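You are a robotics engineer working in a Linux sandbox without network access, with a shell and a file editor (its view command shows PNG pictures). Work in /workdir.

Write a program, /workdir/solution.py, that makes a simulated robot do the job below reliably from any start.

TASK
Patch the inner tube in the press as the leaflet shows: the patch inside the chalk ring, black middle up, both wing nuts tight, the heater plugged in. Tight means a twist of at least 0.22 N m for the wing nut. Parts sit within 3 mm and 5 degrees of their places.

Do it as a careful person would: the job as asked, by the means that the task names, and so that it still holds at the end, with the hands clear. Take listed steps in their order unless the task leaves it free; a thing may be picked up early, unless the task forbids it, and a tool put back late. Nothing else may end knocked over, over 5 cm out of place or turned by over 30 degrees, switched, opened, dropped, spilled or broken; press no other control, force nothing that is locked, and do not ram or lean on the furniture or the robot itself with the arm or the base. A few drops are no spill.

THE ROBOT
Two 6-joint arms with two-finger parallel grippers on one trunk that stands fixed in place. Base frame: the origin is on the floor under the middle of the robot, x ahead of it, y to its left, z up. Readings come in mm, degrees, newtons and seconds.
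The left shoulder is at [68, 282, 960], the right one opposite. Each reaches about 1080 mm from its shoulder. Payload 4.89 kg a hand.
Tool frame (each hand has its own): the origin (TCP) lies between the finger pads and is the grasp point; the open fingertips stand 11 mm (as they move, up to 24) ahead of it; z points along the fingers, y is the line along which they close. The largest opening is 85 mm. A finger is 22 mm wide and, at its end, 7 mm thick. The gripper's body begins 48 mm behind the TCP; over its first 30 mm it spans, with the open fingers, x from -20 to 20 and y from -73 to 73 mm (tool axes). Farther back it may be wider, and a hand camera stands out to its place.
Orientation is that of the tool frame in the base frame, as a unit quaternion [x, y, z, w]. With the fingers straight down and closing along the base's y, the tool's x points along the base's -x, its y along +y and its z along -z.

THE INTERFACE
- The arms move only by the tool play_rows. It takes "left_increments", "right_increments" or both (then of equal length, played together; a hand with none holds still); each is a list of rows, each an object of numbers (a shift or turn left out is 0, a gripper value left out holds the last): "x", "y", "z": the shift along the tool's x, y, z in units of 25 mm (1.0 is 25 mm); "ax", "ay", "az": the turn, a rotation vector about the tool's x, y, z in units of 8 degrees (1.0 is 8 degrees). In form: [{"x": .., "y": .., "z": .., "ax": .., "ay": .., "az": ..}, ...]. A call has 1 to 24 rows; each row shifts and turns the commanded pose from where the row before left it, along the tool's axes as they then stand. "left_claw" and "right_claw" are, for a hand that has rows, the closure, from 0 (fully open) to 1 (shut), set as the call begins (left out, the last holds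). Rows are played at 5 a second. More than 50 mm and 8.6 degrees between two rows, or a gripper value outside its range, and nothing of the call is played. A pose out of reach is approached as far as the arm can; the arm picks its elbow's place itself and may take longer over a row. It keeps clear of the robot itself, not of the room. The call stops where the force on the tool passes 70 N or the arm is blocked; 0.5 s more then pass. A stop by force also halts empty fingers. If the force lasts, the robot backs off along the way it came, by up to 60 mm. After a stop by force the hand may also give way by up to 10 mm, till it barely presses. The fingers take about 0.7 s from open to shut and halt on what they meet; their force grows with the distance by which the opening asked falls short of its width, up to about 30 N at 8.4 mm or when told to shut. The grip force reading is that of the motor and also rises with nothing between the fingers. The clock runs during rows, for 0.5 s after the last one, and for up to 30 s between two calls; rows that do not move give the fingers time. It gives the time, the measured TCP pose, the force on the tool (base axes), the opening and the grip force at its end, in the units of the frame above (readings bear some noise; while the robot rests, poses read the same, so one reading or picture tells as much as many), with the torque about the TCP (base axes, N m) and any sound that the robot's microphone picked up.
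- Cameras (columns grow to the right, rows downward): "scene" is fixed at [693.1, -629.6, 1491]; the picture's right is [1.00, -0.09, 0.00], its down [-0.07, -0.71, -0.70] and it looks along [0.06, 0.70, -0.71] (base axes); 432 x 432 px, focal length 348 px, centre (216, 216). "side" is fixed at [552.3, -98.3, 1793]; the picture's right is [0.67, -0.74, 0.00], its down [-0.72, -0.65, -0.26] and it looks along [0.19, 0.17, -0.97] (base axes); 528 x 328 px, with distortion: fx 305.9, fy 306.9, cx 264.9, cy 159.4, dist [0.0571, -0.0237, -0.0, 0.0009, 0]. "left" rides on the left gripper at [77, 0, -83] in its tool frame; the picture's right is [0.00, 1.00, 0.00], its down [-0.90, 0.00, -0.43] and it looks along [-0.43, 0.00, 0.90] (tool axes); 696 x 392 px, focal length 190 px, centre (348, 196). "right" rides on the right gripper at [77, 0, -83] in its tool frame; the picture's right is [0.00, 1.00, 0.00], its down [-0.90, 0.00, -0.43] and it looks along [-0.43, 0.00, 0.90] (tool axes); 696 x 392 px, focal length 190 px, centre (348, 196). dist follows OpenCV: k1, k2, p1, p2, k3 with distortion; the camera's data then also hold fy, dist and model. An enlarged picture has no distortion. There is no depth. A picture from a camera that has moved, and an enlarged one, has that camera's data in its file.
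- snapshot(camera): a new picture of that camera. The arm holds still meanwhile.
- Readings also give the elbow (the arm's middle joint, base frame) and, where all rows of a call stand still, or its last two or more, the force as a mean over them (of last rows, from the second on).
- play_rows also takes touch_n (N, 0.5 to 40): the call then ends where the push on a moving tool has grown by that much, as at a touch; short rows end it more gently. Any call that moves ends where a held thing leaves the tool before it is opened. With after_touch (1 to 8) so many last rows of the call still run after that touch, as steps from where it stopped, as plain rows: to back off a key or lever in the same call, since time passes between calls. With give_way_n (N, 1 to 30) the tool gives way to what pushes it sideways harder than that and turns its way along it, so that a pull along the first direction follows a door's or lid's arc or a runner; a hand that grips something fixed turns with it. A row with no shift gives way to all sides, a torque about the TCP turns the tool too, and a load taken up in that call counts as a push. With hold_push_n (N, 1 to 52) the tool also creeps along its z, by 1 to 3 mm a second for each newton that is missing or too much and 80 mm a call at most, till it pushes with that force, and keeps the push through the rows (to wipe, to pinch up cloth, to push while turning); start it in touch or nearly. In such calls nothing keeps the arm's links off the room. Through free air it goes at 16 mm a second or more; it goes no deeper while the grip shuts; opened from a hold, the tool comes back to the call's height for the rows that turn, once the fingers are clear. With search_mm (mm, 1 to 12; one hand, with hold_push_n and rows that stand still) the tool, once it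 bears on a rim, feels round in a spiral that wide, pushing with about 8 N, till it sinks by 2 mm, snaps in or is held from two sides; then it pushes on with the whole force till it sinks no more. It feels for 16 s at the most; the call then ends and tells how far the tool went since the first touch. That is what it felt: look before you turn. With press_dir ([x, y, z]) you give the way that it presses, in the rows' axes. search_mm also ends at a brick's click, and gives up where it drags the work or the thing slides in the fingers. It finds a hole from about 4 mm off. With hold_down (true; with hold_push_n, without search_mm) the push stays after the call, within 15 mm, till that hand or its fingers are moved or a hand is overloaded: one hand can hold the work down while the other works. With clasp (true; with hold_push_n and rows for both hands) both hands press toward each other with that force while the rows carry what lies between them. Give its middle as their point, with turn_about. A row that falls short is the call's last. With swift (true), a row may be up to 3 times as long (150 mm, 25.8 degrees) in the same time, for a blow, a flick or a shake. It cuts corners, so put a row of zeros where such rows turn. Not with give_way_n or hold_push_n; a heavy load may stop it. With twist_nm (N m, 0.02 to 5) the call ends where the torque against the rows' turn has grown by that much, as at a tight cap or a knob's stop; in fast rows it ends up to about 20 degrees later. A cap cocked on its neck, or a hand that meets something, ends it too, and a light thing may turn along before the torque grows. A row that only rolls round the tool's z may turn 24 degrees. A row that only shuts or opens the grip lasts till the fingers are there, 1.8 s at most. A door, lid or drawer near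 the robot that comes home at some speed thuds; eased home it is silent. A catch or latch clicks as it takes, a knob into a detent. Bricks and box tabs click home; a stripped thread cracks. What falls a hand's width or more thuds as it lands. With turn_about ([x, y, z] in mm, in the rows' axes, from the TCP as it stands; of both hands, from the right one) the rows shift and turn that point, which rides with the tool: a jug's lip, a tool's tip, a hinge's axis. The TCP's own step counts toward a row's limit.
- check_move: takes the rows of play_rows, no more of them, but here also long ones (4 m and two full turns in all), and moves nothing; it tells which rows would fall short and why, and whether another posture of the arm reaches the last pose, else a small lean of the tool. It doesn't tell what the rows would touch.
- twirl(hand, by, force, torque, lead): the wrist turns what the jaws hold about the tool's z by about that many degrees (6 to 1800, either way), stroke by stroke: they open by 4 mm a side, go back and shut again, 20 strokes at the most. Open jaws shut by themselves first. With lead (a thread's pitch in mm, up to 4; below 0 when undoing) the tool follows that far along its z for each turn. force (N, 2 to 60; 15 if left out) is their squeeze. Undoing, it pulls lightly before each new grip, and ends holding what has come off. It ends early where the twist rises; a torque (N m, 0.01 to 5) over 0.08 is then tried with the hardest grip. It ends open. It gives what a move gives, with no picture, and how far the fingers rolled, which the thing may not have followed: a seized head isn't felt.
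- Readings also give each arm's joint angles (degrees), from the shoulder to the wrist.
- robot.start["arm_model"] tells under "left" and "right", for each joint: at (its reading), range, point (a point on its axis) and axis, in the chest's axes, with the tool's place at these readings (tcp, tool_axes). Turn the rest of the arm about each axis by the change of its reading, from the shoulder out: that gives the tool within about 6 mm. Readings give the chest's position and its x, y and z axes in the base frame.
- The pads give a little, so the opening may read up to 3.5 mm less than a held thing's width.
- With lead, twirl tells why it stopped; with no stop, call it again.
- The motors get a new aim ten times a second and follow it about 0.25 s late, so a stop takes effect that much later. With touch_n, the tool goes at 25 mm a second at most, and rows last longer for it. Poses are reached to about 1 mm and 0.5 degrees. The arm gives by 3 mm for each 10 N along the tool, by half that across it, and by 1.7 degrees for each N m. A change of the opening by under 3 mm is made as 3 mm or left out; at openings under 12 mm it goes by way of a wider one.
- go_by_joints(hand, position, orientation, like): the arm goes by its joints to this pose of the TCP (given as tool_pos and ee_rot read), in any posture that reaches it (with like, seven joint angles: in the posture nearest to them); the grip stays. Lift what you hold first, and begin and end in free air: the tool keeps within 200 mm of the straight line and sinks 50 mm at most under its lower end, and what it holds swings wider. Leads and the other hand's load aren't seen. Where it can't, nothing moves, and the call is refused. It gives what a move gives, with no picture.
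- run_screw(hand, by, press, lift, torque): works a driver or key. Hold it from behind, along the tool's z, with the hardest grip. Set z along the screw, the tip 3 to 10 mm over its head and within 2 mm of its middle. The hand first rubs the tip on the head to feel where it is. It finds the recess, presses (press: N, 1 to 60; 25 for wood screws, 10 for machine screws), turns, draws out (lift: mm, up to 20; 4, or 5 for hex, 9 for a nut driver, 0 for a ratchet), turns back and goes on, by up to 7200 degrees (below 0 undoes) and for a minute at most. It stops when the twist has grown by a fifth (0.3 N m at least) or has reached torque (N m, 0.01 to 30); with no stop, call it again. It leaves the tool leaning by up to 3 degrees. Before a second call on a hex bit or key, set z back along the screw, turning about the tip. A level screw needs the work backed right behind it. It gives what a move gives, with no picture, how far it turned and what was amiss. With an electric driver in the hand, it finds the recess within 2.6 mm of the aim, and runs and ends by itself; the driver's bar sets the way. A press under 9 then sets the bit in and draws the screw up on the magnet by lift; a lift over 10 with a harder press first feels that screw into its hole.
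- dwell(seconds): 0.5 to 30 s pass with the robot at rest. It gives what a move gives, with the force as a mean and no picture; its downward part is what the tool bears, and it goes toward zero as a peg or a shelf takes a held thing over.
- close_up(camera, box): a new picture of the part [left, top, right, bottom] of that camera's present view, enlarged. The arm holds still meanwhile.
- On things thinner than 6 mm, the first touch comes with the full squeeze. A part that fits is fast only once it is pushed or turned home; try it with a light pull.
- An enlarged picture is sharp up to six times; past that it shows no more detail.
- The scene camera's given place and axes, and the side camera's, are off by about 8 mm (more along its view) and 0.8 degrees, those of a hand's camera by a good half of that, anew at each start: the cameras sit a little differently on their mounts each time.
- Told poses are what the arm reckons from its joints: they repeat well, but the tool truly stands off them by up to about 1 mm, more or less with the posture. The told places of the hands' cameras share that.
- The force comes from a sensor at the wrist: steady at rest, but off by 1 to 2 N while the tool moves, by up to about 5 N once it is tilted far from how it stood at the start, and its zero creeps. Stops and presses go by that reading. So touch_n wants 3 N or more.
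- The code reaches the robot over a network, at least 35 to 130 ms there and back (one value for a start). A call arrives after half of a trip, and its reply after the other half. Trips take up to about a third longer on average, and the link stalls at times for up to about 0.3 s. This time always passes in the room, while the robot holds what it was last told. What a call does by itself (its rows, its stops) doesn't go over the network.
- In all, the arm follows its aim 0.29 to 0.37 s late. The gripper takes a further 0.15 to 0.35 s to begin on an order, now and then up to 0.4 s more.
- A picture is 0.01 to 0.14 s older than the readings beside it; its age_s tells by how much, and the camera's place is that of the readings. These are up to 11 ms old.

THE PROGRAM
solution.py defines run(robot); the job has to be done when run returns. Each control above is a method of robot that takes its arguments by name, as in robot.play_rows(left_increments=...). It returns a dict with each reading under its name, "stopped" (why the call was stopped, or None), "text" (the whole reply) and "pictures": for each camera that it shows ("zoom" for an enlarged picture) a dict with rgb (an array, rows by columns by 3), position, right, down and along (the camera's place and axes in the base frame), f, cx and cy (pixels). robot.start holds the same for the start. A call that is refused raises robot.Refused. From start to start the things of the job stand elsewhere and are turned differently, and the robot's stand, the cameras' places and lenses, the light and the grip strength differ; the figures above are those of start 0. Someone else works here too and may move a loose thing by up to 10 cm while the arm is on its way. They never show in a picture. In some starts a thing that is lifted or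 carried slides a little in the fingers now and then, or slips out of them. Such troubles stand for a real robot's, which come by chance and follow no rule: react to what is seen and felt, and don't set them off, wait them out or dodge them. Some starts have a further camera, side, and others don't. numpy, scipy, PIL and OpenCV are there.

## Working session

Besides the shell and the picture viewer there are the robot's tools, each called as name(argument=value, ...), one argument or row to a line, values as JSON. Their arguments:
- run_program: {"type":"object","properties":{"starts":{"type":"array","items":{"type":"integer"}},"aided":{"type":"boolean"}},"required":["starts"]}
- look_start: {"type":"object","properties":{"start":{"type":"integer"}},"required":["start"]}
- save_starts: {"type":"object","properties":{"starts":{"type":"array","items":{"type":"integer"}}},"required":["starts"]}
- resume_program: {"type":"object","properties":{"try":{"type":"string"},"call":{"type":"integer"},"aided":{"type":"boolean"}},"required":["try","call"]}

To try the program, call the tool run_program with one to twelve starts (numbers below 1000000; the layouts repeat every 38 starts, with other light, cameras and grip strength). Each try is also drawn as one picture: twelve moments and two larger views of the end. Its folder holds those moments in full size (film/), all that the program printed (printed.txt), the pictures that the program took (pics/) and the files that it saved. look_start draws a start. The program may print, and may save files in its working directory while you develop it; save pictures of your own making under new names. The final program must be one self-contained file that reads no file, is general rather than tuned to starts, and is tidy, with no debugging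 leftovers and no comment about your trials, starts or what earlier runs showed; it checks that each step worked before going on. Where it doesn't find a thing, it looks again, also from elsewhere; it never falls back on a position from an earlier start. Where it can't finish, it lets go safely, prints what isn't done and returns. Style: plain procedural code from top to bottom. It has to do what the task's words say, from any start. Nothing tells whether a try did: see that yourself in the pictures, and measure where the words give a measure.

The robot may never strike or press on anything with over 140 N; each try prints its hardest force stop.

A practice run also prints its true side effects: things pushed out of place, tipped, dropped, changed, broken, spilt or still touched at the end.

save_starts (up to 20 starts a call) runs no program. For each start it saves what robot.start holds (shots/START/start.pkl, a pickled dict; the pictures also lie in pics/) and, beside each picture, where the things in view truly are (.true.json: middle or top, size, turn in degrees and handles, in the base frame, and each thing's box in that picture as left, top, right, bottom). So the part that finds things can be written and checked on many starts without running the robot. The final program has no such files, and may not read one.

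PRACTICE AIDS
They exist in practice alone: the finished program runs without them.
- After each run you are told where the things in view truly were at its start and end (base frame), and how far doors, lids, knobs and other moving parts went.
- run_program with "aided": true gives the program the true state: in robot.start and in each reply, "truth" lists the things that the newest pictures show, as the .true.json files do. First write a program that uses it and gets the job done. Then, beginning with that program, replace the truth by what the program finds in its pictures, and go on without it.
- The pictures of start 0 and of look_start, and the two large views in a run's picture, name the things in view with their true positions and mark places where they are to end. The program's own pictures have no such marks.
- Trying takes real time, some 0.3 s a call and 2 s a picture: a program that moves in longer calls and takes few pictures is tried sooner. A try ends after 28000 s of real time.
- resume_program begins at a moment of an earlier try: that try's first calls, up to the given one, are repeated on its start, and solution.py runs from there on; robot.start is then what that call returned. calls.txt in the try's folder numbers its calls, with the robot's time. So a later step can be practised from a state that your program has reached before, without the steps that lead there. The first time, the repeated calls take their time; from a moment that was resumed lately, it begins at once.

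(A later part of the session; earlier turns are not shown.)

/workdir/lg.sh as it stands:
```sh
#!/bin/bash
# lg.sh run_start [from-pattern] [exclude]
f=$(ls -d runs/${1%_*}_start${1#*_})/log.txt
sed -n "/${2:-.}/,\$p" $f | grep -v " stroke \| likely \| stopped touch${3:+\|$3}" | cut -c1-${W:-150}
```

```bash
cd /workdir && W=190 ./lg.sh 035_17 "STEP plate" | head -22; grep -h "placed\|stack" runs/035_*/log.txt | grep -v "stack" | awk '{print $4,$5,$6}' | sort | awk '{a[$1]=a[$1]" "$2$3} END{for(k in a)print k,a[k]}'
```

```text
85 #54 STEP plate
92 #57 inspect left ((0.92 plate [695.4 260.2 740.2] 11.11) (0.18 plate [784.4 357.9 740.2] 0.86))
92 #57 grasp plate ((0.36 345 0 68.00 0) (0.40 0 0 68.00 0) (0.41 330 0 68.00 0))
94 #59 hover plate 1.00 [695.2 260.2 740.2] [-0.20 -0.01 -0.00] 13.52
101 #64 reached [0.03 -0.37 -0.11] [-0.00 0.00 0.00] [0.00 -0.50 0.20]
103 #65 gripped plate 53.50 [32.0] [0.13 -0.47 0.09] [0.20 -0.30 0.20]
109 #67 stopped stopped in row 15 (left hand): the held thing left the tool; the commanded pose is now the [839.4 -14.6 819.9] [0.20 0.10 0.00]
122 #72 inspect right ((0.30 plate [886.8 -76.7 740.2] 0.18) (0.28 plate [885.4 47.5 740.2] 0.84))
128 #74 inspect right ((0.26 plate [796.2 -78.3 740.2] -2.34) (0.16 plate [795.9 -58.0 740.2] -0.79))
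129 #76 inspect right ((0.24 plate [792.9 47.1 740.2] 1.05) (0.18 plate [663.5 27.3 740.2] -9.34))
131 #78 inspect right ((0.33 plate [792.5 46.5 740.2] -2.21) (0.28 plate [794.1 -77.5 740.2] 2.53))
146 #86 inspect right ((0.26 plate [796.0 -78.4 740.2] -2.76) (0.19 plate [664.6 28.3 740.2] 0.65))
147 #88 inspect right ((0.14 plate [794.9 41.5 740.2] 0.23) (0.08 plate [729.2 37.5 740.2] 0.00))
149 #90 inspect right ((0.20 plate [663.4 26.9 740.2] -6.97) (0.18 plate [793.1 44.4 740.2] 0.47))
161 #95 inspect left ((0.28 plate [795.3 44.7 740.2] 0.34) (0.24 plate [792.5 45.4 740.2] -4.81))
173 #100 inspect right ((0.31 plate [790.9 -76.6 740.2] -5.52) (0.27 plate [792.5 -76.8 740.2] 0.76))
185 #105 inspect left ((0.10 plate [787.0 311.6 740.2] 0.45) (0.10 plate [815.3 308.5 740.2] -2.37))
196 #110 inspect right ((0.08 plate [921.1 -189.5 740.2] 0.00) (0.07 plate [922.6 -138.5 740.2] 0.00))
210 #118 inspect right ((0.15 plate [794.8 41.3 740.2] 0.29) (0.09 plate [730.7 37.5 740.2] 0.00))
212 #120 inspect right ((0.19 plate [663.4 27.2 740.2] -7.64) (0.13 plate [793.3 44.2 740.2] 1.03))
214 #122 inspect right ((0.25 plate [796.2 -78.0 740.2] -3.03) (0.15 plate [796.0 -58.1 740.2] -0.67))
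230 #130 inspect right ((0.23 plate [795.8 -78.0 740.2] -1.94) (0.16 plate [795.5 -58.0 740.2] -0.79))
block  (0.660.66) (0.720.73) (0.730.74) (0.740.75) (0.770.77) (0.780.78) (0.790.79) (0.800.80) (0.820.82)
patch  (1.001.00) (1.001.00) (1.001.00) (1.001.00) (1.001.00) (1.001.00) (1.001.00) (1.001.00) (1.001.00) (1.001.00)
plate  (0.650.65) (0.650.65) (0.730.72) (0.780.79) (0.830.83) (0.880.88) (0.930.93) (0.940.94) (0.970.97)
bar  (0.780.78) (0.780.78) (0.780.78) (0.790.79) (0.800.80) (0.810.81) (0.820.82) (0.830.83) (0.850.85)
```

```bash
cd /workdir && for f in runs/0{23,24,25,34,35}_*/log.txt; do awk -v f=${f:5:11} '/ gripped /{k=$4; t=$1; n++} /left the tool/{print f,k,"pick",n,"after",$1-t,"s",$6,$7,$(NF-5),$(NF-4),$(NF-3)} / held /{ if (0) print }' $f; done; echo; grep -H " held " runs/0{25,34,35}_*/log.txt | python3 -c "
import sys,re
for l in sys.stdin:
    v=[float(x) for x in re.findall(r'-?\d+\.?\d*',l.split(' held ')[1])]
    if 'plate' not in l and (max(map(abs,v[2:5]))>2 or max(map(abs,v[5:8]))>4): print(l[5:17],l.split(':',1)[1].strip())
"; echo; grep -H " hover " runs/0{25,34,35}_*/log.txt | awk '$5<0.3' | cut -c6-80; grep -H " side " runs/03[45]_*/log.txt | cut -c6-150 | awk '{ if ($(NF-1)+0>3 || $(NF-1)+0<-3) print}'
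```

```text
023_start28 patch pick 1 after 3 s row 9 [644.7 56.5 905.5]
023_start9/ bar pick 5 after 3 s row 7 [738.4 -234.4 820.2]
025_start20 bar pick 8 after 1 s row 3 [606.3 -115.2 819.2]
025_start20 fallen pick 11 after 9 s row 9 [656.1 -265.6 904.9]
025_start9/ bar pick 9 after 2 s row 7 [737.5 -234.9 821.3]
034_start17 nut pick 5 after 2 s row 6 [709.2 -157.8 822.9]
035_start17 plate pick 2 after 6 s row 15 [839.4 -14.6 819.9]
035_start35 patch pick 1 after 2 s row 6 [625.6 32.6 838.1]

025_start20/ 259 #205 stopped stopped in row 3 (right hand): the held thing left the tool; the commanded pose is now the [606.3 -115.2 819.2] [0.20 -0.10 0.10]
025_start20/ 278 #215 held bar 0.89 37.90 [0.08 -0.07 -3.0] [0.11 0.27 -0.16]
025_start20/ 459 #302 stopped stopped in row 9 (right hand): the held thing left the tool; the commanded pose is now the [656.1 -265.6 904.9] [-0.30 -0.80 1.70]
025_start30/ 206 #135 held nut 0.79 16.70 [0.07 0.10 0.02] [0.12 -1.18 8.0]
025_start9/l 258 #200 stopped stopped in row 7 (right hand): the held thing left the tool; the commanded pose is now the [737.5 -234.9 821.3] [0.90 0.50 0.40]
034_start17/ 140 #91 held block 0.80 53.90 [-0.07 0.05 -2.81] [0.11 0.18 0.16]
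034_start17/ 213 #137 stopped stopped in row 6 (right hand): the held thing left the tool; the commanded pose is now the [709.2 -157.8 822.9] [0.20 0.20 -0.40]
034_start17/ 313 #185 held nut 0.89 16.80 [-0.01 0.33 -0.18] [-0.08 -1.51 -6.1]
035_start17/ 109 #67 stopped stopped in row 15 (left hand): the held thing left the tool; the commanded pose is now the [839.4 -14.6 819.9] [0.20 0.10 0.00]

025_start3/log.txt:147 #91 hover plate 0.22 [893.8 -232.7 740.5] [-1.03 1.5
025_start3/log.txt:242 #151 hover plate 0.23 [895.5 -232.8 740.5] [-2.01 0.
025_start3/log.txt:339 #213 hover plate 0.12 [914.2 -322.4 740.5] [-1.35 -1
025_start3/log.txt:427 #267 hover plate 0.06 [916.1 -320.6 740.5] [-1.10 0.
025_start3/log.txt:515 #321 hover plate 0.13 [905.4 -279.6 740.5] [1.37 5.5
025_start3/log.txt:608 #379 hover plate 0.24 [800.3 -235.8 740.5] [0.74 -1.
025_start3/log.txt:704 #439 hover plate 0.26 [897.0 -233.7 740.5] [-2.04 -0
034_start10/log.txt:128 #82 hover block 0.00 [696.6 366.4 740.3] [0.00 0.00
034_start16/log.txt:338 #199 hover nut 0.00 [611.9 -357.7 739.7] [0.00 0.00
034_start17/log.txt:224 #141 hover nut 0.00 [684.8 -188.2 740.7] [0.00 0.00
034_start18/log.txt:140 #80 hover plate 0.24 [910.2 74.9 740.4] [-1.20 0.86
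035_start16/log.txt:269 #158 hover block 0.00 [630.7 167.0 739.6] [0.00 0.0
035_start18/log.txt:125 #74 hover plate 0.26 [909.6 73.3 740.5] [-1.48 -0.5Traceback (most recent call last):
  File "<string>", line 5, in <module>
    if 'plate' not in l and (max(map(abs,v[2:5]))>2 or max(map(abs,v[5:8]))>4): print(l[5:17],l.split(':',1)[1].strip())
                             ~~~^^^^^^^^^^^^^^^^^
ValueError: max() iterable argument is empty
```

```bash
cd /workdir && ls && wc -l p*.py dev.py && cat build.sh && cat p1_core.py
```

```text
__pycache__
_e.py
_exp.py
ba0.py
base.py
build.sh
dev.py
e1.py
e2.py
e3.py
e4.py
ed.py
exp.py
lg.sh
m1.png
m2.png
m3.png
mkexp.sh
montage.py
old
p1_core.py
p2_press.py
p3_parts.py
p4_fetch.py
p5_job.py
pics
runs
rv.py
shots
solution.py
start0
t_all.py
t_cal.py
t_cal2.py
t_cal3.py
t_dim.py
t_fit.py
t_fit2.py
t_grasp.py
t_held.py
t_hid.py
t_hid2.py
t_hid3.py
t_lay.py
t_patch.py
t_sv.py
t_sv2.py
t_tube.py
tools.py
  272 p1_core.py
  165 p2_press.py
  154 p3_parts.py
  366 p4_fetch.py
  375 p5_job.py
   56 dev.py
 1388 total
#!/bin/bash
# build.sh dev [extra.py] | final
cd /workdir
if [ "$1" = final ]; then cat p1_core.py p2_press.py p3_parts.py p4_fetch.py p5_job.py | grep -v '^ *note[_a-z]*(' > solution.py
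else cat p1_core.py p2_press.py p3_parts.py p4_fetch.py p5_job.py dev.py $2 > solution.py; fi
python3 -m py_compile solution.py && python3 -m pyflakes solution.py 2>/dev/null | head; wc -l solution.py
from itertools import product

import cv2
import numpy as np
from scipy.optimize import least_squares
from scipy.spatial.transform import Rotation as Rot

HANDS = ("right", "left")
SIDE = {"left": 1.0, "right": -1.0}
UP = np.array([0.0, 0.0, 1.0])
FINGERS_DOWN = np.diag([-1.0, 1.0, -1.0])
WORKPLACE = np.array([770.0, -40.0, -180.0])  # middle of the first survey, from the chest

state = {}


class Trouble(Exception):
    """A step could not be done."""


def vec(*values):
    return np.array(values, float)


def unit(v):
    return v / np.linalg.norm(v)


def wrap(angle, period=360.0):
    return (angle + period / 2) % period - period / 2


def heading(angle):
    return vec(np.cos(np.radians(angle)), np.sin(np.radians(angle)), 0.0)


def bearing(v):
    return float(np.degrees(np.arctan2(v[1], v[0])))


def turn(rotvec):
    return Rot.from_rotvec(np.radians(rotvec)).as_matrix()


# ---------------------------------------------------------------- arms

def attitude(yaw, lean=(0.0, 0.0)):
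    """Tool axes with the fingers down, turned by yaw, then swung toward lean (degrees in x and y)."""
    return turn([lean[1], -lean[0], 0.0]) @ turn(UP * yaw) @ FINGERS_DOWN


def yaw_and_lean(axes):
    z = axes[:, 2]
    flat = np.hypot(z[0], z[1])
    lean = z[:2] / max(flat, 1e-9) * np.degrees(np.arctan2(flat, -z[2]))
    return bearing(-(turn([-lean[1], lean[0], 0.0]) @ axes)[:, 0]), lean


def shoulder(hand):
    return state["shoulder"][hand]


def arm_plane(hand, place, axes):
    """Bearing of the arm's plane, and the millimetres of reach to spare at a tool pose."""
    wrist = place - 242.0 * axes[:, 2] - shoulder(hand)
    angle = bearing(wrist) + SIDE[hand] * np.degrees(np.arcsin(min(134.0 / np.hypot(*wrist[:2]), 1.0)))
    joint = wrist - 100.0 * unit(np.cross(axes[:, 2], heading(angle + 90)))
    return angle, 817.0 - np.hypot(joint @ heading(angle), joint[2])


def spare_reach(hand, place, axes):
    return arm_plane(hand, place, axes)[1]


def wrist_roll(hand, place, axes):
    return wrap(yaw_and_lean(axes)[0] - arm_plane(hand, place, axes)[0])


def leaning_out(hand, place, yaw):
    """Tool axes at this yaw with the least outward lean that reaches the place."""
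    outward = unit((place - shoulder(hand))[:2])
    for lean in np.arange(0.0, 30.0, 0.5):
        if spare_reach(hand, place, attitude(yaw, lean * outward)) > 1.5:
            break
    return attitude(yaw, lean * outward)


def drawn_in(hand, place, axes):
    """The pose, drawn toward the shoulder as far as the arm's reach demands."""
    inward = unit((shoulder(hand) - place) * [1, 1, 0])
    for distance in range(0, 400, 2):
        if spare_reach(hand, place + distance * inward, axes) > 1.5:
            break
    return place + distance * inward, axes


def call(name, **arguments):
    reply = getattr(state["robot"], name)(**arguments)
    state["readings"].update(reply)
    return reply


def reading(hand, name):
    return np.array(state["readings"][f"{hand}_{name}"], float)


def tool(hand):
    return reading(hand, "tool_pos"), Rot.from_quat(reading(hand, "ee_rot")).as_matrix()


def width(hand):
    return float(reading(hand, "gripper_width"))


def play(hand, rows, opening=None, **options):
    if opening is not None:
        options[hand + "_claw"] = float(np.clip(1.0 - opening / 85.0, 0.0, 1.0))
    return call("play_rows", **{hand + "_increments": rows}, **options)


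def row(shift=(0, 0, 0), rotvec=(0, 0, 0)):
    values = np.r_[np.divide(shift, 25.0), np.divide(rotvec, 8.0)]
    return dict(zip(("x", "y", "z", "ax", "ay", "az"), map(float, values)))


def rows_through(hand, poses, step=45.0, swing=8.0):
    """Rows from the present pose through the given ones, turning the way the wrist's range allows."""
    def describe(place, axes):
        roll = wrist_roll(hand, place, axes)
        return np.r_[place, arm_plane(hand, place, axes)[0] + roll, yaw_and_lean(axes)[1]]

    place, axes = tool(hand)
    start, rows = describe(place, axes), []
    for pose in poses:
        change = describe(*pose) - start
        count = int(max(1, np.ceil(np.linalg.norm(change[:3]) / step),
                        np.ceil((abs(change[3]) + np.linalg.norm(change[4:])) / swing)))
        for k in range(1, count + 1):
            at = start + change * k / count
            next_axes = attitude(at[3], at[4:])
            rows.append(row(axes.T @ (at[:3] - place), Rot.from_matrix(axes.T @ next_axes).as_rotvec(degrees=True)))
            place, axes = at[:3], next_axes
        start = start + change
    return rows


def follow(hand, poses, opening=None, step=45.0, rest=0, **options):
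    """Move through the poses; returns why the arm stopped early, or None."""
    rows = rows_through(hand, poses, step) + [row()] * rest
    for first in range(0, len(rows), 24):
        stopped = play(hand, rows[first:first + 24], opening, **options)["stopped"]
        if stopped:
            note("stopped", "touch" if "changed by as much" in stopped else stopped[:90], tool(hand)[0], reading(hand, "wrist_force"))
            return stopped
    return None


def move(hand, place, axes=None, **options):
    return follow(hand, [(place, tool(hand)[1] if axes is None else axes)], **options)


def settle(hand, place, axes, **options):
    """Go to a pose in free air and take out what error is left."""
    for _ in range(4):
        stopped = move(hand, place, axes, **options)
        here, now = tool(hand)
        if stopped or np.linalg.norm(here - place) < 0.45 and Rot.from_matrix(now.T @ axes).magnitude() < 0.005:
            break
    return stopped


def shift(hand, by, step=15.0, rest=0, **options):
    """Shift the commanded pose; unlike move, this is true under load as well."""
    count = int(np.clip(np.ceil(np.linalg.norm(by) / step), 1, 24 - rest))
    return play(hand, [row(tool(hand)[1].T @ by / count)] * count + [row()] * rest, **options)["stopped"]


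def grip(hand, opening):
    play(hand, [row()], opening)
    return width(hand)


def travel(hand, place, axes, **options):
    """Go to a pose by way of a height that clears the press."""
    here, now = tool(hand)
    height = state["ring"][2] + 125.0
    stops = [drawn_in(hand, vec(p[0], p[1], height), a) for p, a in ((here, now), (place, axes)) if p[2] < height - 1]
    return follow(hand, stops + [(place, axes)], **options)


def park(hand):
    place = shoulder(hand) + vec(420.0, 30.0 * SIDE[hand], 120.0)
    if np.linalg.norm(tool(hand)[0] - place) > 20:
        travel(hand, place, attitude(0.0))


# ---------------------------------------------------------------- cameras

def camera_of(hand, picture):
    """A hand picture with the camera's pose corrected for how it sits on its mount."""
    axes = np.stack([picture["right"], picture["down"], picture["along"]], 1)
    view = dict(rgb=(picture["rgb"] / state["grey"][hand]).astype(np.float32),
                hidden=np.zeros(picture["rgb"].shape[:2], np.float32),
                f=picture["f"], centre=vec(picture["cx"], picture["cy"]),
                told=(np.array(picture["position"], float), Rot.from_matrix(axes).as_matrix()))
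    return remounted(view, state["mount"][hand])


def remounted(view, mount):
    place, axes = view["told"]
    return dict(view, place=place + axes @ mount[:3], axes=axes @ turn(mount[3:6]))


def project(view, points):
    local = (points - view["place"]) @ view["axes"]
    return view["centre"] + view["f"] * local[..., :2] / np.maximum(local[..., 2:], 1.0)


def sample(image, pixels, outside=cv2.BORDER_CONSTANT):
    pixels = np.clip(pixels - 0.5, -9999, 9999).astype(np.float32)
    return cv2.remap(image, pixels[..., 0], pixels[..., 1], cv2.INTER_LINEAR, borderMode=outside)


def top_view(view, middle, half, grain):
    """The picture as a map of the level plane through middle; rows run along x, columns along y."""
    half = np.broadcast_to(half, 2)
    xs, ys = (middle[k] + np.arange(-half[k], half[k] + grain / 2, grain) for k in (0, 1))
    points = np.stack(np.broadcast_arrays(xs[:, None], ys[None, :], middle[2]), -1)
    return sample(view["rgb"], project(view, points)), points


def hiding(view, shapes):
    """The picture with what these convex shapes cover marked as hidden."""
    hidden = view["hidden"].copy()
    for corners in shapes:
        cv2.fillConvexPoly(hidden, cv2.convexHull(np.clip(project(view, corners), -9999, 9999).astype(np.int32)), 1)
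    return dict(view, hidden=hidden)


def box_corners(xs, ys, zs):
    return np.array([(x, y, z) for x in xs for y in ys for z in zs], float)


def ring_points(radius, count=48, start=0.0, stop=360.0):
    angles = np.radians(np.linspace(start, stop, count, endpoint=False))
    return radius * np.stack([np.cos(angles), np.sin(angles), 0 * angles], -1)


def look(hand, points, most=6.0):
    """An enlarged picture that takes in the given points."""
    place, axes = tool(hand)
    mount = state["camera"][hand]
    whole = remounted(dict(mount, told=(place + axes @ mount["place"], axes @ mount["axes"])), state["mount"][hand])
    pixels = project(whole, np.reshape(points, (-1, 3)))
    frame = 2 * mount["centre"]
    low, high = np.clip(pixels.min(0), 0, frame), np.clip(pixels.max(0), 0, frame)
    half = frame / 2 * np.clip(((high - low + 4) / frame).max(), 1 / most, 0.9)
    middle = np.clip((low + high) / 2, half, frame - half)
    box = [int(round(v)) for v in np.r_[middle - half, middle + half]]
    return camera_of(hand, call("close_up", camera=hand, box=box)["pictures"]["zoom"])


def begin(robot):
    state.update(robot=robot, readings=dict(robot.start), shoulder={}, camera={}, press={}, done=[], nuts=[], missed=[],
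                 mount={hand: np.zeros(6) for hand in HANDS}, grey={hand: np.ones(3) for hand in HANDS},
                 ring=np.add(robot.start["chest position"], WORKPLACE))
    for hand in HANDS:
        state["shoulder"][hand] = np.add(robot.start["chest position"], robot.start["arm_model"][hand]["point"][0])
        place, axes = tool(hand)
        view = camera_of(hand, robot.start["pictures"][hand])
        state["camera"][hand] = dict(f=view["f"], centre=view["centre"],
                                     place=axes.T @ (view["place"] - place), axes=axes.T @ view["axes"])
```

```bash
cd /workdir && cat p2_press.py p3_parts.py
```

```text
# ---------------------------------------------------------------- the press

RING_RADIUS = 23.3
RING_HEIGHT = 40.0
STUD_SPAN = 54.0
STUD_TOP = 58.7
TUBE_RADIUS = 20.0
TUBE_BEND = 150.0  # the tube's middle line runs at this distance round the oblong TUBE_CORE
TUBE_CORE = np.array([[150.0, -130.0], [277.0, 130.0]])
SURVEY_OFFSETS = ((0.0, 0.0), (-120.0, 90.0), (60.0, -110.0), (-60.0, 0.0))
BOLTS = np.array([[x, y, -25.2] for x in (-61.0, 61.0) for y in (-76.0, 76.0)])


def bright_lines(image):
    grey = cv2.GaussianBlur(image.mean(2), (0, 0), 0.7)
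    return cv2.morphologyEx(grey, cv2.MORPH_TOPHAT, cv2.getStructuringElement(cv2.MORPH_ELLIPSE, (7, 7)))


def find_ring(view, near, half):
    """Middle and apparent radius of the chalk ring on the level plane through near, or None."""
    image, points = top_view(view, near, np.add(half, 32), 1.0)
    lines = np.sqrt(bright_lines(image))
    distance = np.hypot(*np.mgrid[-32:33, -32:33])
    best = (0.0, None, None)
    for radius in RING_RADIUS + np.arange(-2, 2.1):
        pattern = np.exp(-(distance - radius) ** 2 / 2.5).astype(np.float32)
        match = cv2.matchTemplate(lines, pattern, cv2.TM_CCOEFF_NORMED)
        i, j = np.unravel_index(match.argmax(), match.shape)
        if match[i, j] > best[0]:
            best = (match[i, j], points[i + 32, j + 32], radius)
    score, middle, radius = best
    if score < 0.45:
        return None
    grey, spokes, steps = view["rgb"].mean(2), ring_points(1.0, 90), np.arange(-3, 3.01, 0.2)
    for _ in range(3):
        profile = sample(grey, project(view, middle + spokes[:, None] * (radius + steps)[:, None]))
        ground = np.maximum(profile[:, :2].mean(1), profile[:, -2:].mean(1))[:, None]
        weight = np.maximum(profile - (ground + profile.max(1, keepdims=True)) / 2, 0)
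        clear = weight.sum(1) > 0.4 * np.median(weight.sum(1))
        offsets = (weight @ steps)[clear] / weight.sum(1)[clear]
        terms = np.c_[spokes[clear, :2], np.ones(clear.sum())]
        change = least_squares(lambda c: terms @ c - offsets, np.zeros(3), loss="cauchy", f_scale=0.15).x
        middle, radius = middle + vec(*change[:2], 0), radius + change[2]
    return middle, radius


def find_bolt(view, near):
    """Middle of a bright bolt head on the press's base, or None."""
    image, points = top_view(view, near, 11, 0.25)
    grey = cv2.GaussianBlur(image.min(2), (0, 0), 1.5)
    ground, peak = np.median(grey), np.percentile(grey[16:-16, 16:-16], 94)
    count, labels, stats, middles = cv2.connectedComponentsWithStats((grey > (ground + peak) / 2).astype(np.uint8))
    for k in range(1, count):
        left, top, wide, tall, area = stats[k]
        inside = min(left, top) > 0 and max(left + wide, top + tall) < len(grey)
        if inside and peak > ground + 0.13 and 400 < area < 1700 and area > 0.6 * max(wide, tall) ** 2:
            return points[labels == k].mean(0)
    return None


def press_marks(view, near):
    """The ring's middle and the bolt heads in a picture, as (point on the press, pixel) pairs."""
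    ring = find_ring(view, near, 35)
    if ring is None:
        return []
    marks = [(np.zeros(3), project(view, ring[0]))]
    middle = view["place"] + (ring[0] - view["place"]) * RING_RADIUS / ring[1]
    for bolt in BOLTS:
        found = find_bolt(view, middle + bolt)
        if found is not None:
            marks.append((bolt, project(view, found)))
    return marks


def calibrate(hand):
    """Look at the press from five wrist poses; solve for the camera's seat and the press's place."""
    near = state["ring"]
    away = (near - shoulder(hand)) * [1, 1, 0]
    ahead, across = unit(away), np.cross(UP, unit(away))
    facing = bearing(ahead) + SIDE[hand] * 9.0
    seen = []

    def misfit(x):
        errors = [project(remounted(view, x[:6]), x[6:9] + points @ turn(UP * x[9]).T) - pixels
                  for view, points, pixels in seen]
        return np.r_[np.concatenate(errors).ravel(), x[:3] / 50, x[3:6] / 5]

    for height in (160.0, 135.0, 190.0):
        spot = near - ahead * max(np.linalg.norm(away) - 840.0, 0.0) + UP * height
        for aside, roll, lean in ((0, 0, 0), (0, 80, 0), (-50, 0, 25), (50, 0, -25), (0, -80, 0)):
            travel(hand, *drawn_in(hand, spot + aside * across, attitude(facing + roll, lean * across[:2])),
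                   opening=85.0, rest=3)
            view = look(hand, near + BOLTS * 1.35)
            marks = press_marks(view, near)
            if marks:
                seen.append((view, np.array([m[0] for m in marks]), np.array([m[1] for m in marks])))
        if len(seen) >= 4 and sum(len(points) for _, points, _ in seen) >= 12:
            solution = least_squares(misfit, np.r_[state["mount"][hand], near, 0.0], loss="cauchy", f_scale=0.5)
            note("calibrate", hand, [len(s[1]) for s in seen], solution.x, np.percentile(np.abs(solution.fun), [50, 80, 100]))
            if np.percentile(np.abs(solution.fun), 80) < 1.0:
                state["mount"][hand], state["ring"] = solution.x[:6], solution.x[6:9]
                state["press"][hand] = solution.x[6:9], solution.x[9]
                return
    raise Trouble("the press could not be measured")


def other(hand):
    return HANDS[1 - HANDS.index(hand)]


def press_frame(hand):
    return turn(UP * state["press"][hand][1])


def on_press(hand, x=0.0, y=0.0, z=0.0):
    """A point given from the ring's middle, as this hand has measured the press."""
    return state["press"][hand][0] + press_frame(hand) @ vec(x, y, z)


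def table_height(hand):
    return on_press(hand)[2] - RING_HEIGHT


def off_tube(hand, points):
    """How far points lie outside the tube's middle line, and the way outward there."""
    local = (points - on_press(hand))[..., :2]
    out = local - np.clip(local, *TUBE_CORE)
    distance = np.linalg.norm(out, axis=-1)
    return distance - TUBE_BEND, out @ np.eye(2, 3) / np.maximum(distance, 1.0)[..., None]


def survey(offset=(0.0, 0.0)):
    """One picture of each half of the table; the table's colour becomes the cameras' grey."""
    state.update(survey=[], emptied={})
    for hand in HANDS:
        if state["press"]:
            park(other(hand))
        middle = state["ring"] + vec(offset[0], offset[1] + 210.0 * SIDE[hand], -RING_HEIGHT)
        travel(hand, *drawn_in(hand, middle + vec(-110.0, 0.0, 420.0), attitude(0.0, (13.0, 0.0))), opening=85.0, rest=2)
        view = look(hand, middle + np.array([[x, y, 0.0] for x in (-260, 230) for y in (-330, 330)]))
        patch = top_view(view, middle, (110, 150), 4.0)[0].reshape(-1, 3)
        grey = np.maximum(np.median(patch, 0), 1e-3)
        state["grey"][hand] = state["grey"][hand] * grey
        state["survey"].append(dict(view, rgb=view["rgb"] / grey))


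def find_press():
    for offset in SURVEY_OFFSETS:
        survey(offset)
        for view in state["survey"]:
            image, points = top_view(view, state["ring"] + vec(*offset, -25.0), (280, 440), 4.0)
            green = cv2.GaussianBlur(paint("press", image), (0, 0), 12)
            base = points[np.unravel_index(green.argmax(), green.shape)]
            ring = find_ring(view, base + UP * 25.0, 100)
            note("press", green.max(), base, ring)
            if ring is not None:
                state["ring"] = ring[0]
                for hand in HANDS:
                    park(other(hand))
                    calibrate(hand)
                survey()
                return
    raise Trouble("the press was not found")


# ---------------------------------------------------------------- the loose parts

def arc(x, radius, low, high, bevel=0.0, start=0.0, stop=360.0):
    """Outline rows (x, y, normal x, normal y, low, high, bevel) of a round wall; a radius below 0 is a hole."""
    count = max(3, int(abs(radius) * np.radians(stop - start) / 1.5))
    gap = (stop - start) / count / 2
    spokes = ring_points(1.0, count, start + gap, stop + gap)[:, :2]
    return np.c_[[x, 0] + abs(radius) * spokes, np.sign(radius) * spokes, np.tile([low, high, bevel], (count, 1))]


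def wall(a, b, low, high, bevel=0.0):
    """Outline rows of a straight wall that faces to the right of the way from a to b."""
    along = np.subtract(b, a)
    count = max(2, int(np.linalg.norm(along) / 1.5))
    points = a + along * ((np.arange(count) + 0.5) / count)[:, None]
    return np.c_[points, np.tile([*unit(vec(along[1], -along[0])), low, high, bevel], (count, 1))]


def both_ends(*pieces):
    half = np.concatenate(pieces)
    return np.r_[half, half * [-1, -1, -1, -1, 1, 1, 1]]


def both_sides(*pieces):
    half = np.concatenate(pieces)
    return np.r_[half, half * [1, -1, 1, -1, 1, 1, 1]]


WING = [(0, 7.5), (9, 11), (10.5, 15.5), (7.5, 19.3), (3.5, 18.3), (-6, 8.5), (-10, 8.5)]
OUTLINES = {
    "patch": np.r_[arc(0, 19.75, 0, 3), arc(0, -14.25, 3.4, 3.4)],
    "plate": arc(0, 27, 8, 8),
    "block": both_ends(wall((27, 27), (-27, 27), 4, 26, 2), wall((30, 10), (30, 24), 4, 26, 2),
                       wall((30, -24), (30, -10), 4, 26, 2), arc(54, 11.5, 8, 18, 0, -130, 130),
                       arc(54, -4.7, 8, 18), wall((43, 8), (36, 8), 8, 18), wall((36, -8), (43, -8), 8, 18)),
    "bar": both_ends(wall((66, 19), (-66, 19), 0, 10), wall((68, -18), (68, 18), 0, 10),
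                     arc(54, -5.2, 0, 10), arc(0, -13, 0, 10, 0, -90, 90)),
    "nut": both_ends(arc(0, 8.5, 0, 10, 0, 20, 160), arc(0, -4.25, 0, 10, 0, -90, 90),
                     wall((18, 1.5), (12, 1.5), 9, 19), wall((12, -1.5), (18, -1.5), 9, 19),
                     wall((19.5, -1.2), (19.5, 1.2), 12, 20, 3.5)),
    "fallen nut": both_sides(wall((0, 0), (0, 7), 2, 15), wall((-10, 8), (-10, 0), 2, 15),
                             *[wall(a, b, 7, 10) for a, b in zip(WING, WING[1:])]),
    "plug": both_ends(wall((11.5, 9), (-11.5, 9), 0, 18, 2.5), wall((14, -6.5), (14, 6.5), 0, 18, 2.5)),
}
SYMMETRY = {"patch": 1, "plate": 1, "fallen nut": 360}
FACE = {"patch": 3.0, "plate": 8.0, "block": 20.0, "bar": 10.0, "nut": 10.0, "fallen nut": 9.0, "plug": 14.0}


def ramp(values, low, high):
    return np.clip((values - low) / (high - low), 0, 1)


def paint(kind, image):
    """How much each pixel of a white-balanced picture has the colour of this kind of part."""
    red, green, blue = np.moveaxis(image, -1, 0) / (cv2.dilate(image.max(-1), np.ones((3, 3))) + 0.1)
    light = np.log(np.maximum(image.min(-1), 0.05))
    yellow = ramp(green - blue, 0.04, 0.6) * ramp(red - green, 0.5, 0.35) * ramp(green - red, 0.1, 0.0)
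    return {"patch": ramp(red - green, 0.2, 0.6) * ramp(green - blue, 0.0, 0.1),
            "plate": np.maximum(light, -0.2) * 1.5,
            "block": ramp(red - green, 0.05, 0.6) * ramp(green - blue, 0.2, 0.1),
            "bar": ramp(blue - red, 0.06, 0.6),
            "nut": np.maximum(yellow, ramp(light, 0.2, 0.6)),
            "plug": np.maximum(yellow, ramp(light, 0.4, 0.7) * ramp(green - blue, 0.02, 0.1)),
            "press": ramp(green - np.maximum(red, blue), 0.03, 0.12)}[kind.split()[-1]].astype(np.float32)


def share_of_outline(matched, in_sight):
    """How well an outline matches; where it is out of sight, it counts only a little against it."""
    return matched / (0.3 + 0.7 * in_sight)


def candidates(kind, view, middle, half, grain, most=4):
    """Places on the level plane through middle that match the part's outline, best first: (score, place, yaw)."""
    outline = OUTLINES[kind]
    radius = int(np.abs(outline[:, :2]).max() * 1.1 / grain) + 2
    image, points = top_view(view, middle + UP * FACE[kind], half, grain)
    smooth = cv2.GaussianBlur(paint(kind, image), (0, 0), 1.0)
    hidden = cv2.dilate(sample(view["hidden"], project(view, points)), np.ones((3, 3)))
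    pictured = cv2.erode((image.max(2) > 0).astype(np.uint8), np.ones((7, 7)))
    slopes = np.array(np.gradient(smooth)) * (1 - hidden) * pictured
    slopes /= np.hypot(*slopes) + 0.06
    best, best_yaw = np.zeros(smooth.shape, np.float32), np.zeros(smooth.shape)
    for yaw in range(0, SYMMETRY.get(kind, 180), 3 if radius * grain > 50 else 10):
        spin = turn(UP * yaw)[:2, :2]
        cells = tuple(np.round(outline[:, :2] @ spin.T / grain).astype(int).T + radius)
        means = []
        for layer, weights in zip((*slopes, hidden), (*(-spin @ outline[:, 2:4].T), 1.0)):
            kernel = np.zeros((2 * radius + 1,) * 2, np.float32)
            np.add.at(kernel, cells, weights / len(outline))
            means.append(cv2.filter2D(layer, -1, kernel, borderType=cv2.BORDER_CONSTANT))
        score = share_of_outline(means[0] + means[1], 1 - means[2])
        best_yaw[score > best] = yaw
        best = np.maximum(best, score)
    found = []
    for _ in range(most):
        peak = np.unravel_index(best.argmax(), best.shape)
        found.append((float(best[peak]), points[peak] - UP * FACE[kind], float(best_yaw[peak])))
        best[np.linalg.norm(points - points[peak], axis=-1) < max(12, 0.6 * radius * grain)] = 0
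    return found


def silhouette(outline, eye):
    """Where the walls of an outline end as seen from eye, and the outward directions there."""
    normal, (low, high, bevel) = outline[:, 2:4], outline[:, 4:].T
    out, rise = ((eye[:2] - outline[:, :2]) * normal).sum(1), eye[2] - (low + high) / 2
    outward = np.c_[normal * rise[:, None], -out] / np.hypot(out, rise)[:, None]
    corner = np.c_[outline[:, :2] - normal * bevel[:, None], np.where(out < 0, high - bevel, low + bevel)]
    return corner + outward * (bevel[:, None] - 0.25), outward


def fit(kind, view, place, axes, freedom, spans=(5.0, 2.5, 1.2)):
    """Pull a part's outline onto the picture's edges; freedom is how far it may shift and turn along its own axes.

    Returns the share of the outline that lies on an edge, and the pose.
    """
    def posed(x):
        return place + axes @ (x * freedom)[:3], axes @ turn((x * freedom)[3:])

    def pixels(x, points):
        origin, frame = posed(x)
        return project(view, origin + points @ frame.T)

    image, x = cv2.GaussianBlur(paint(kind, view["rgb"]), (0, 0), 0.8), np.zeros(6)
    for span in spans:
        origin, frame = posed(x)
        points, outward = silhouette(OUTLINES[kind], (view["place"] - origin) @ frame)
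        in_sight = sample(view["hidden"], pixels(x, points[None]))[0] < 0.5
        steps = np.arange(-span - 0.6, span + 0.61, 0.15)
        path = pixels(x, points[:, None] + outward[:, None] * steps[:, None])
        profile = sample(image, path, cv2.BORDER_REPLICATE)
        drop, steps = profile[:, :-8] - profile[:, 8:], steps[4:-4]
        peak = (drop * (1 - 0.5 * (steps / span) ** 2)).argmax(1)
        strength = drop[np.arange(len(peak)), peak]
        weight = np.maximum(drop - 0.6 * strength[:, None], 0) * (np.abs(steps - steps[peak, None]) < 1.0)
        seen = in_sight & (strength > 0.12) & ((path > 0) & (path < image.shape[::-1])).all((1, 2))
        if seen.sum() < 8:
            return 0.0, place, axes
        offset = weight[seen] @ steps / weight[seen].sum(1)
        points, outward = points[seen], outward[seen]
        target = pixels(x, points + outward * offset[:, None])
        across = pixels(x, points + outward) - pixels(x, points)
        across /= (across ** 2).sum(1, keepdims=True)

        def misses(x):
            return ((pixels(x, points) - target) * across).sum(1)

        for _ in range(6):
            miss = misses(x)
            slope = np.stack([(misses(x + 0.01 * e) - miss) / 0.01 for e in np.eye(6)])
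            trust = 1 / (1 + (miss / (0.25 * span)) ** 2) ** 2 / (0.4 * span) ** 2
            x = x - np.linalg.solve(slope * trust @ slope.T + np.eye(6), slope * trust @ miss + x)
    return share_of_outline((np.abs(misses(x)) < 0.6).sum() / len(seen), in_sight.mean()), *posed(x)
```

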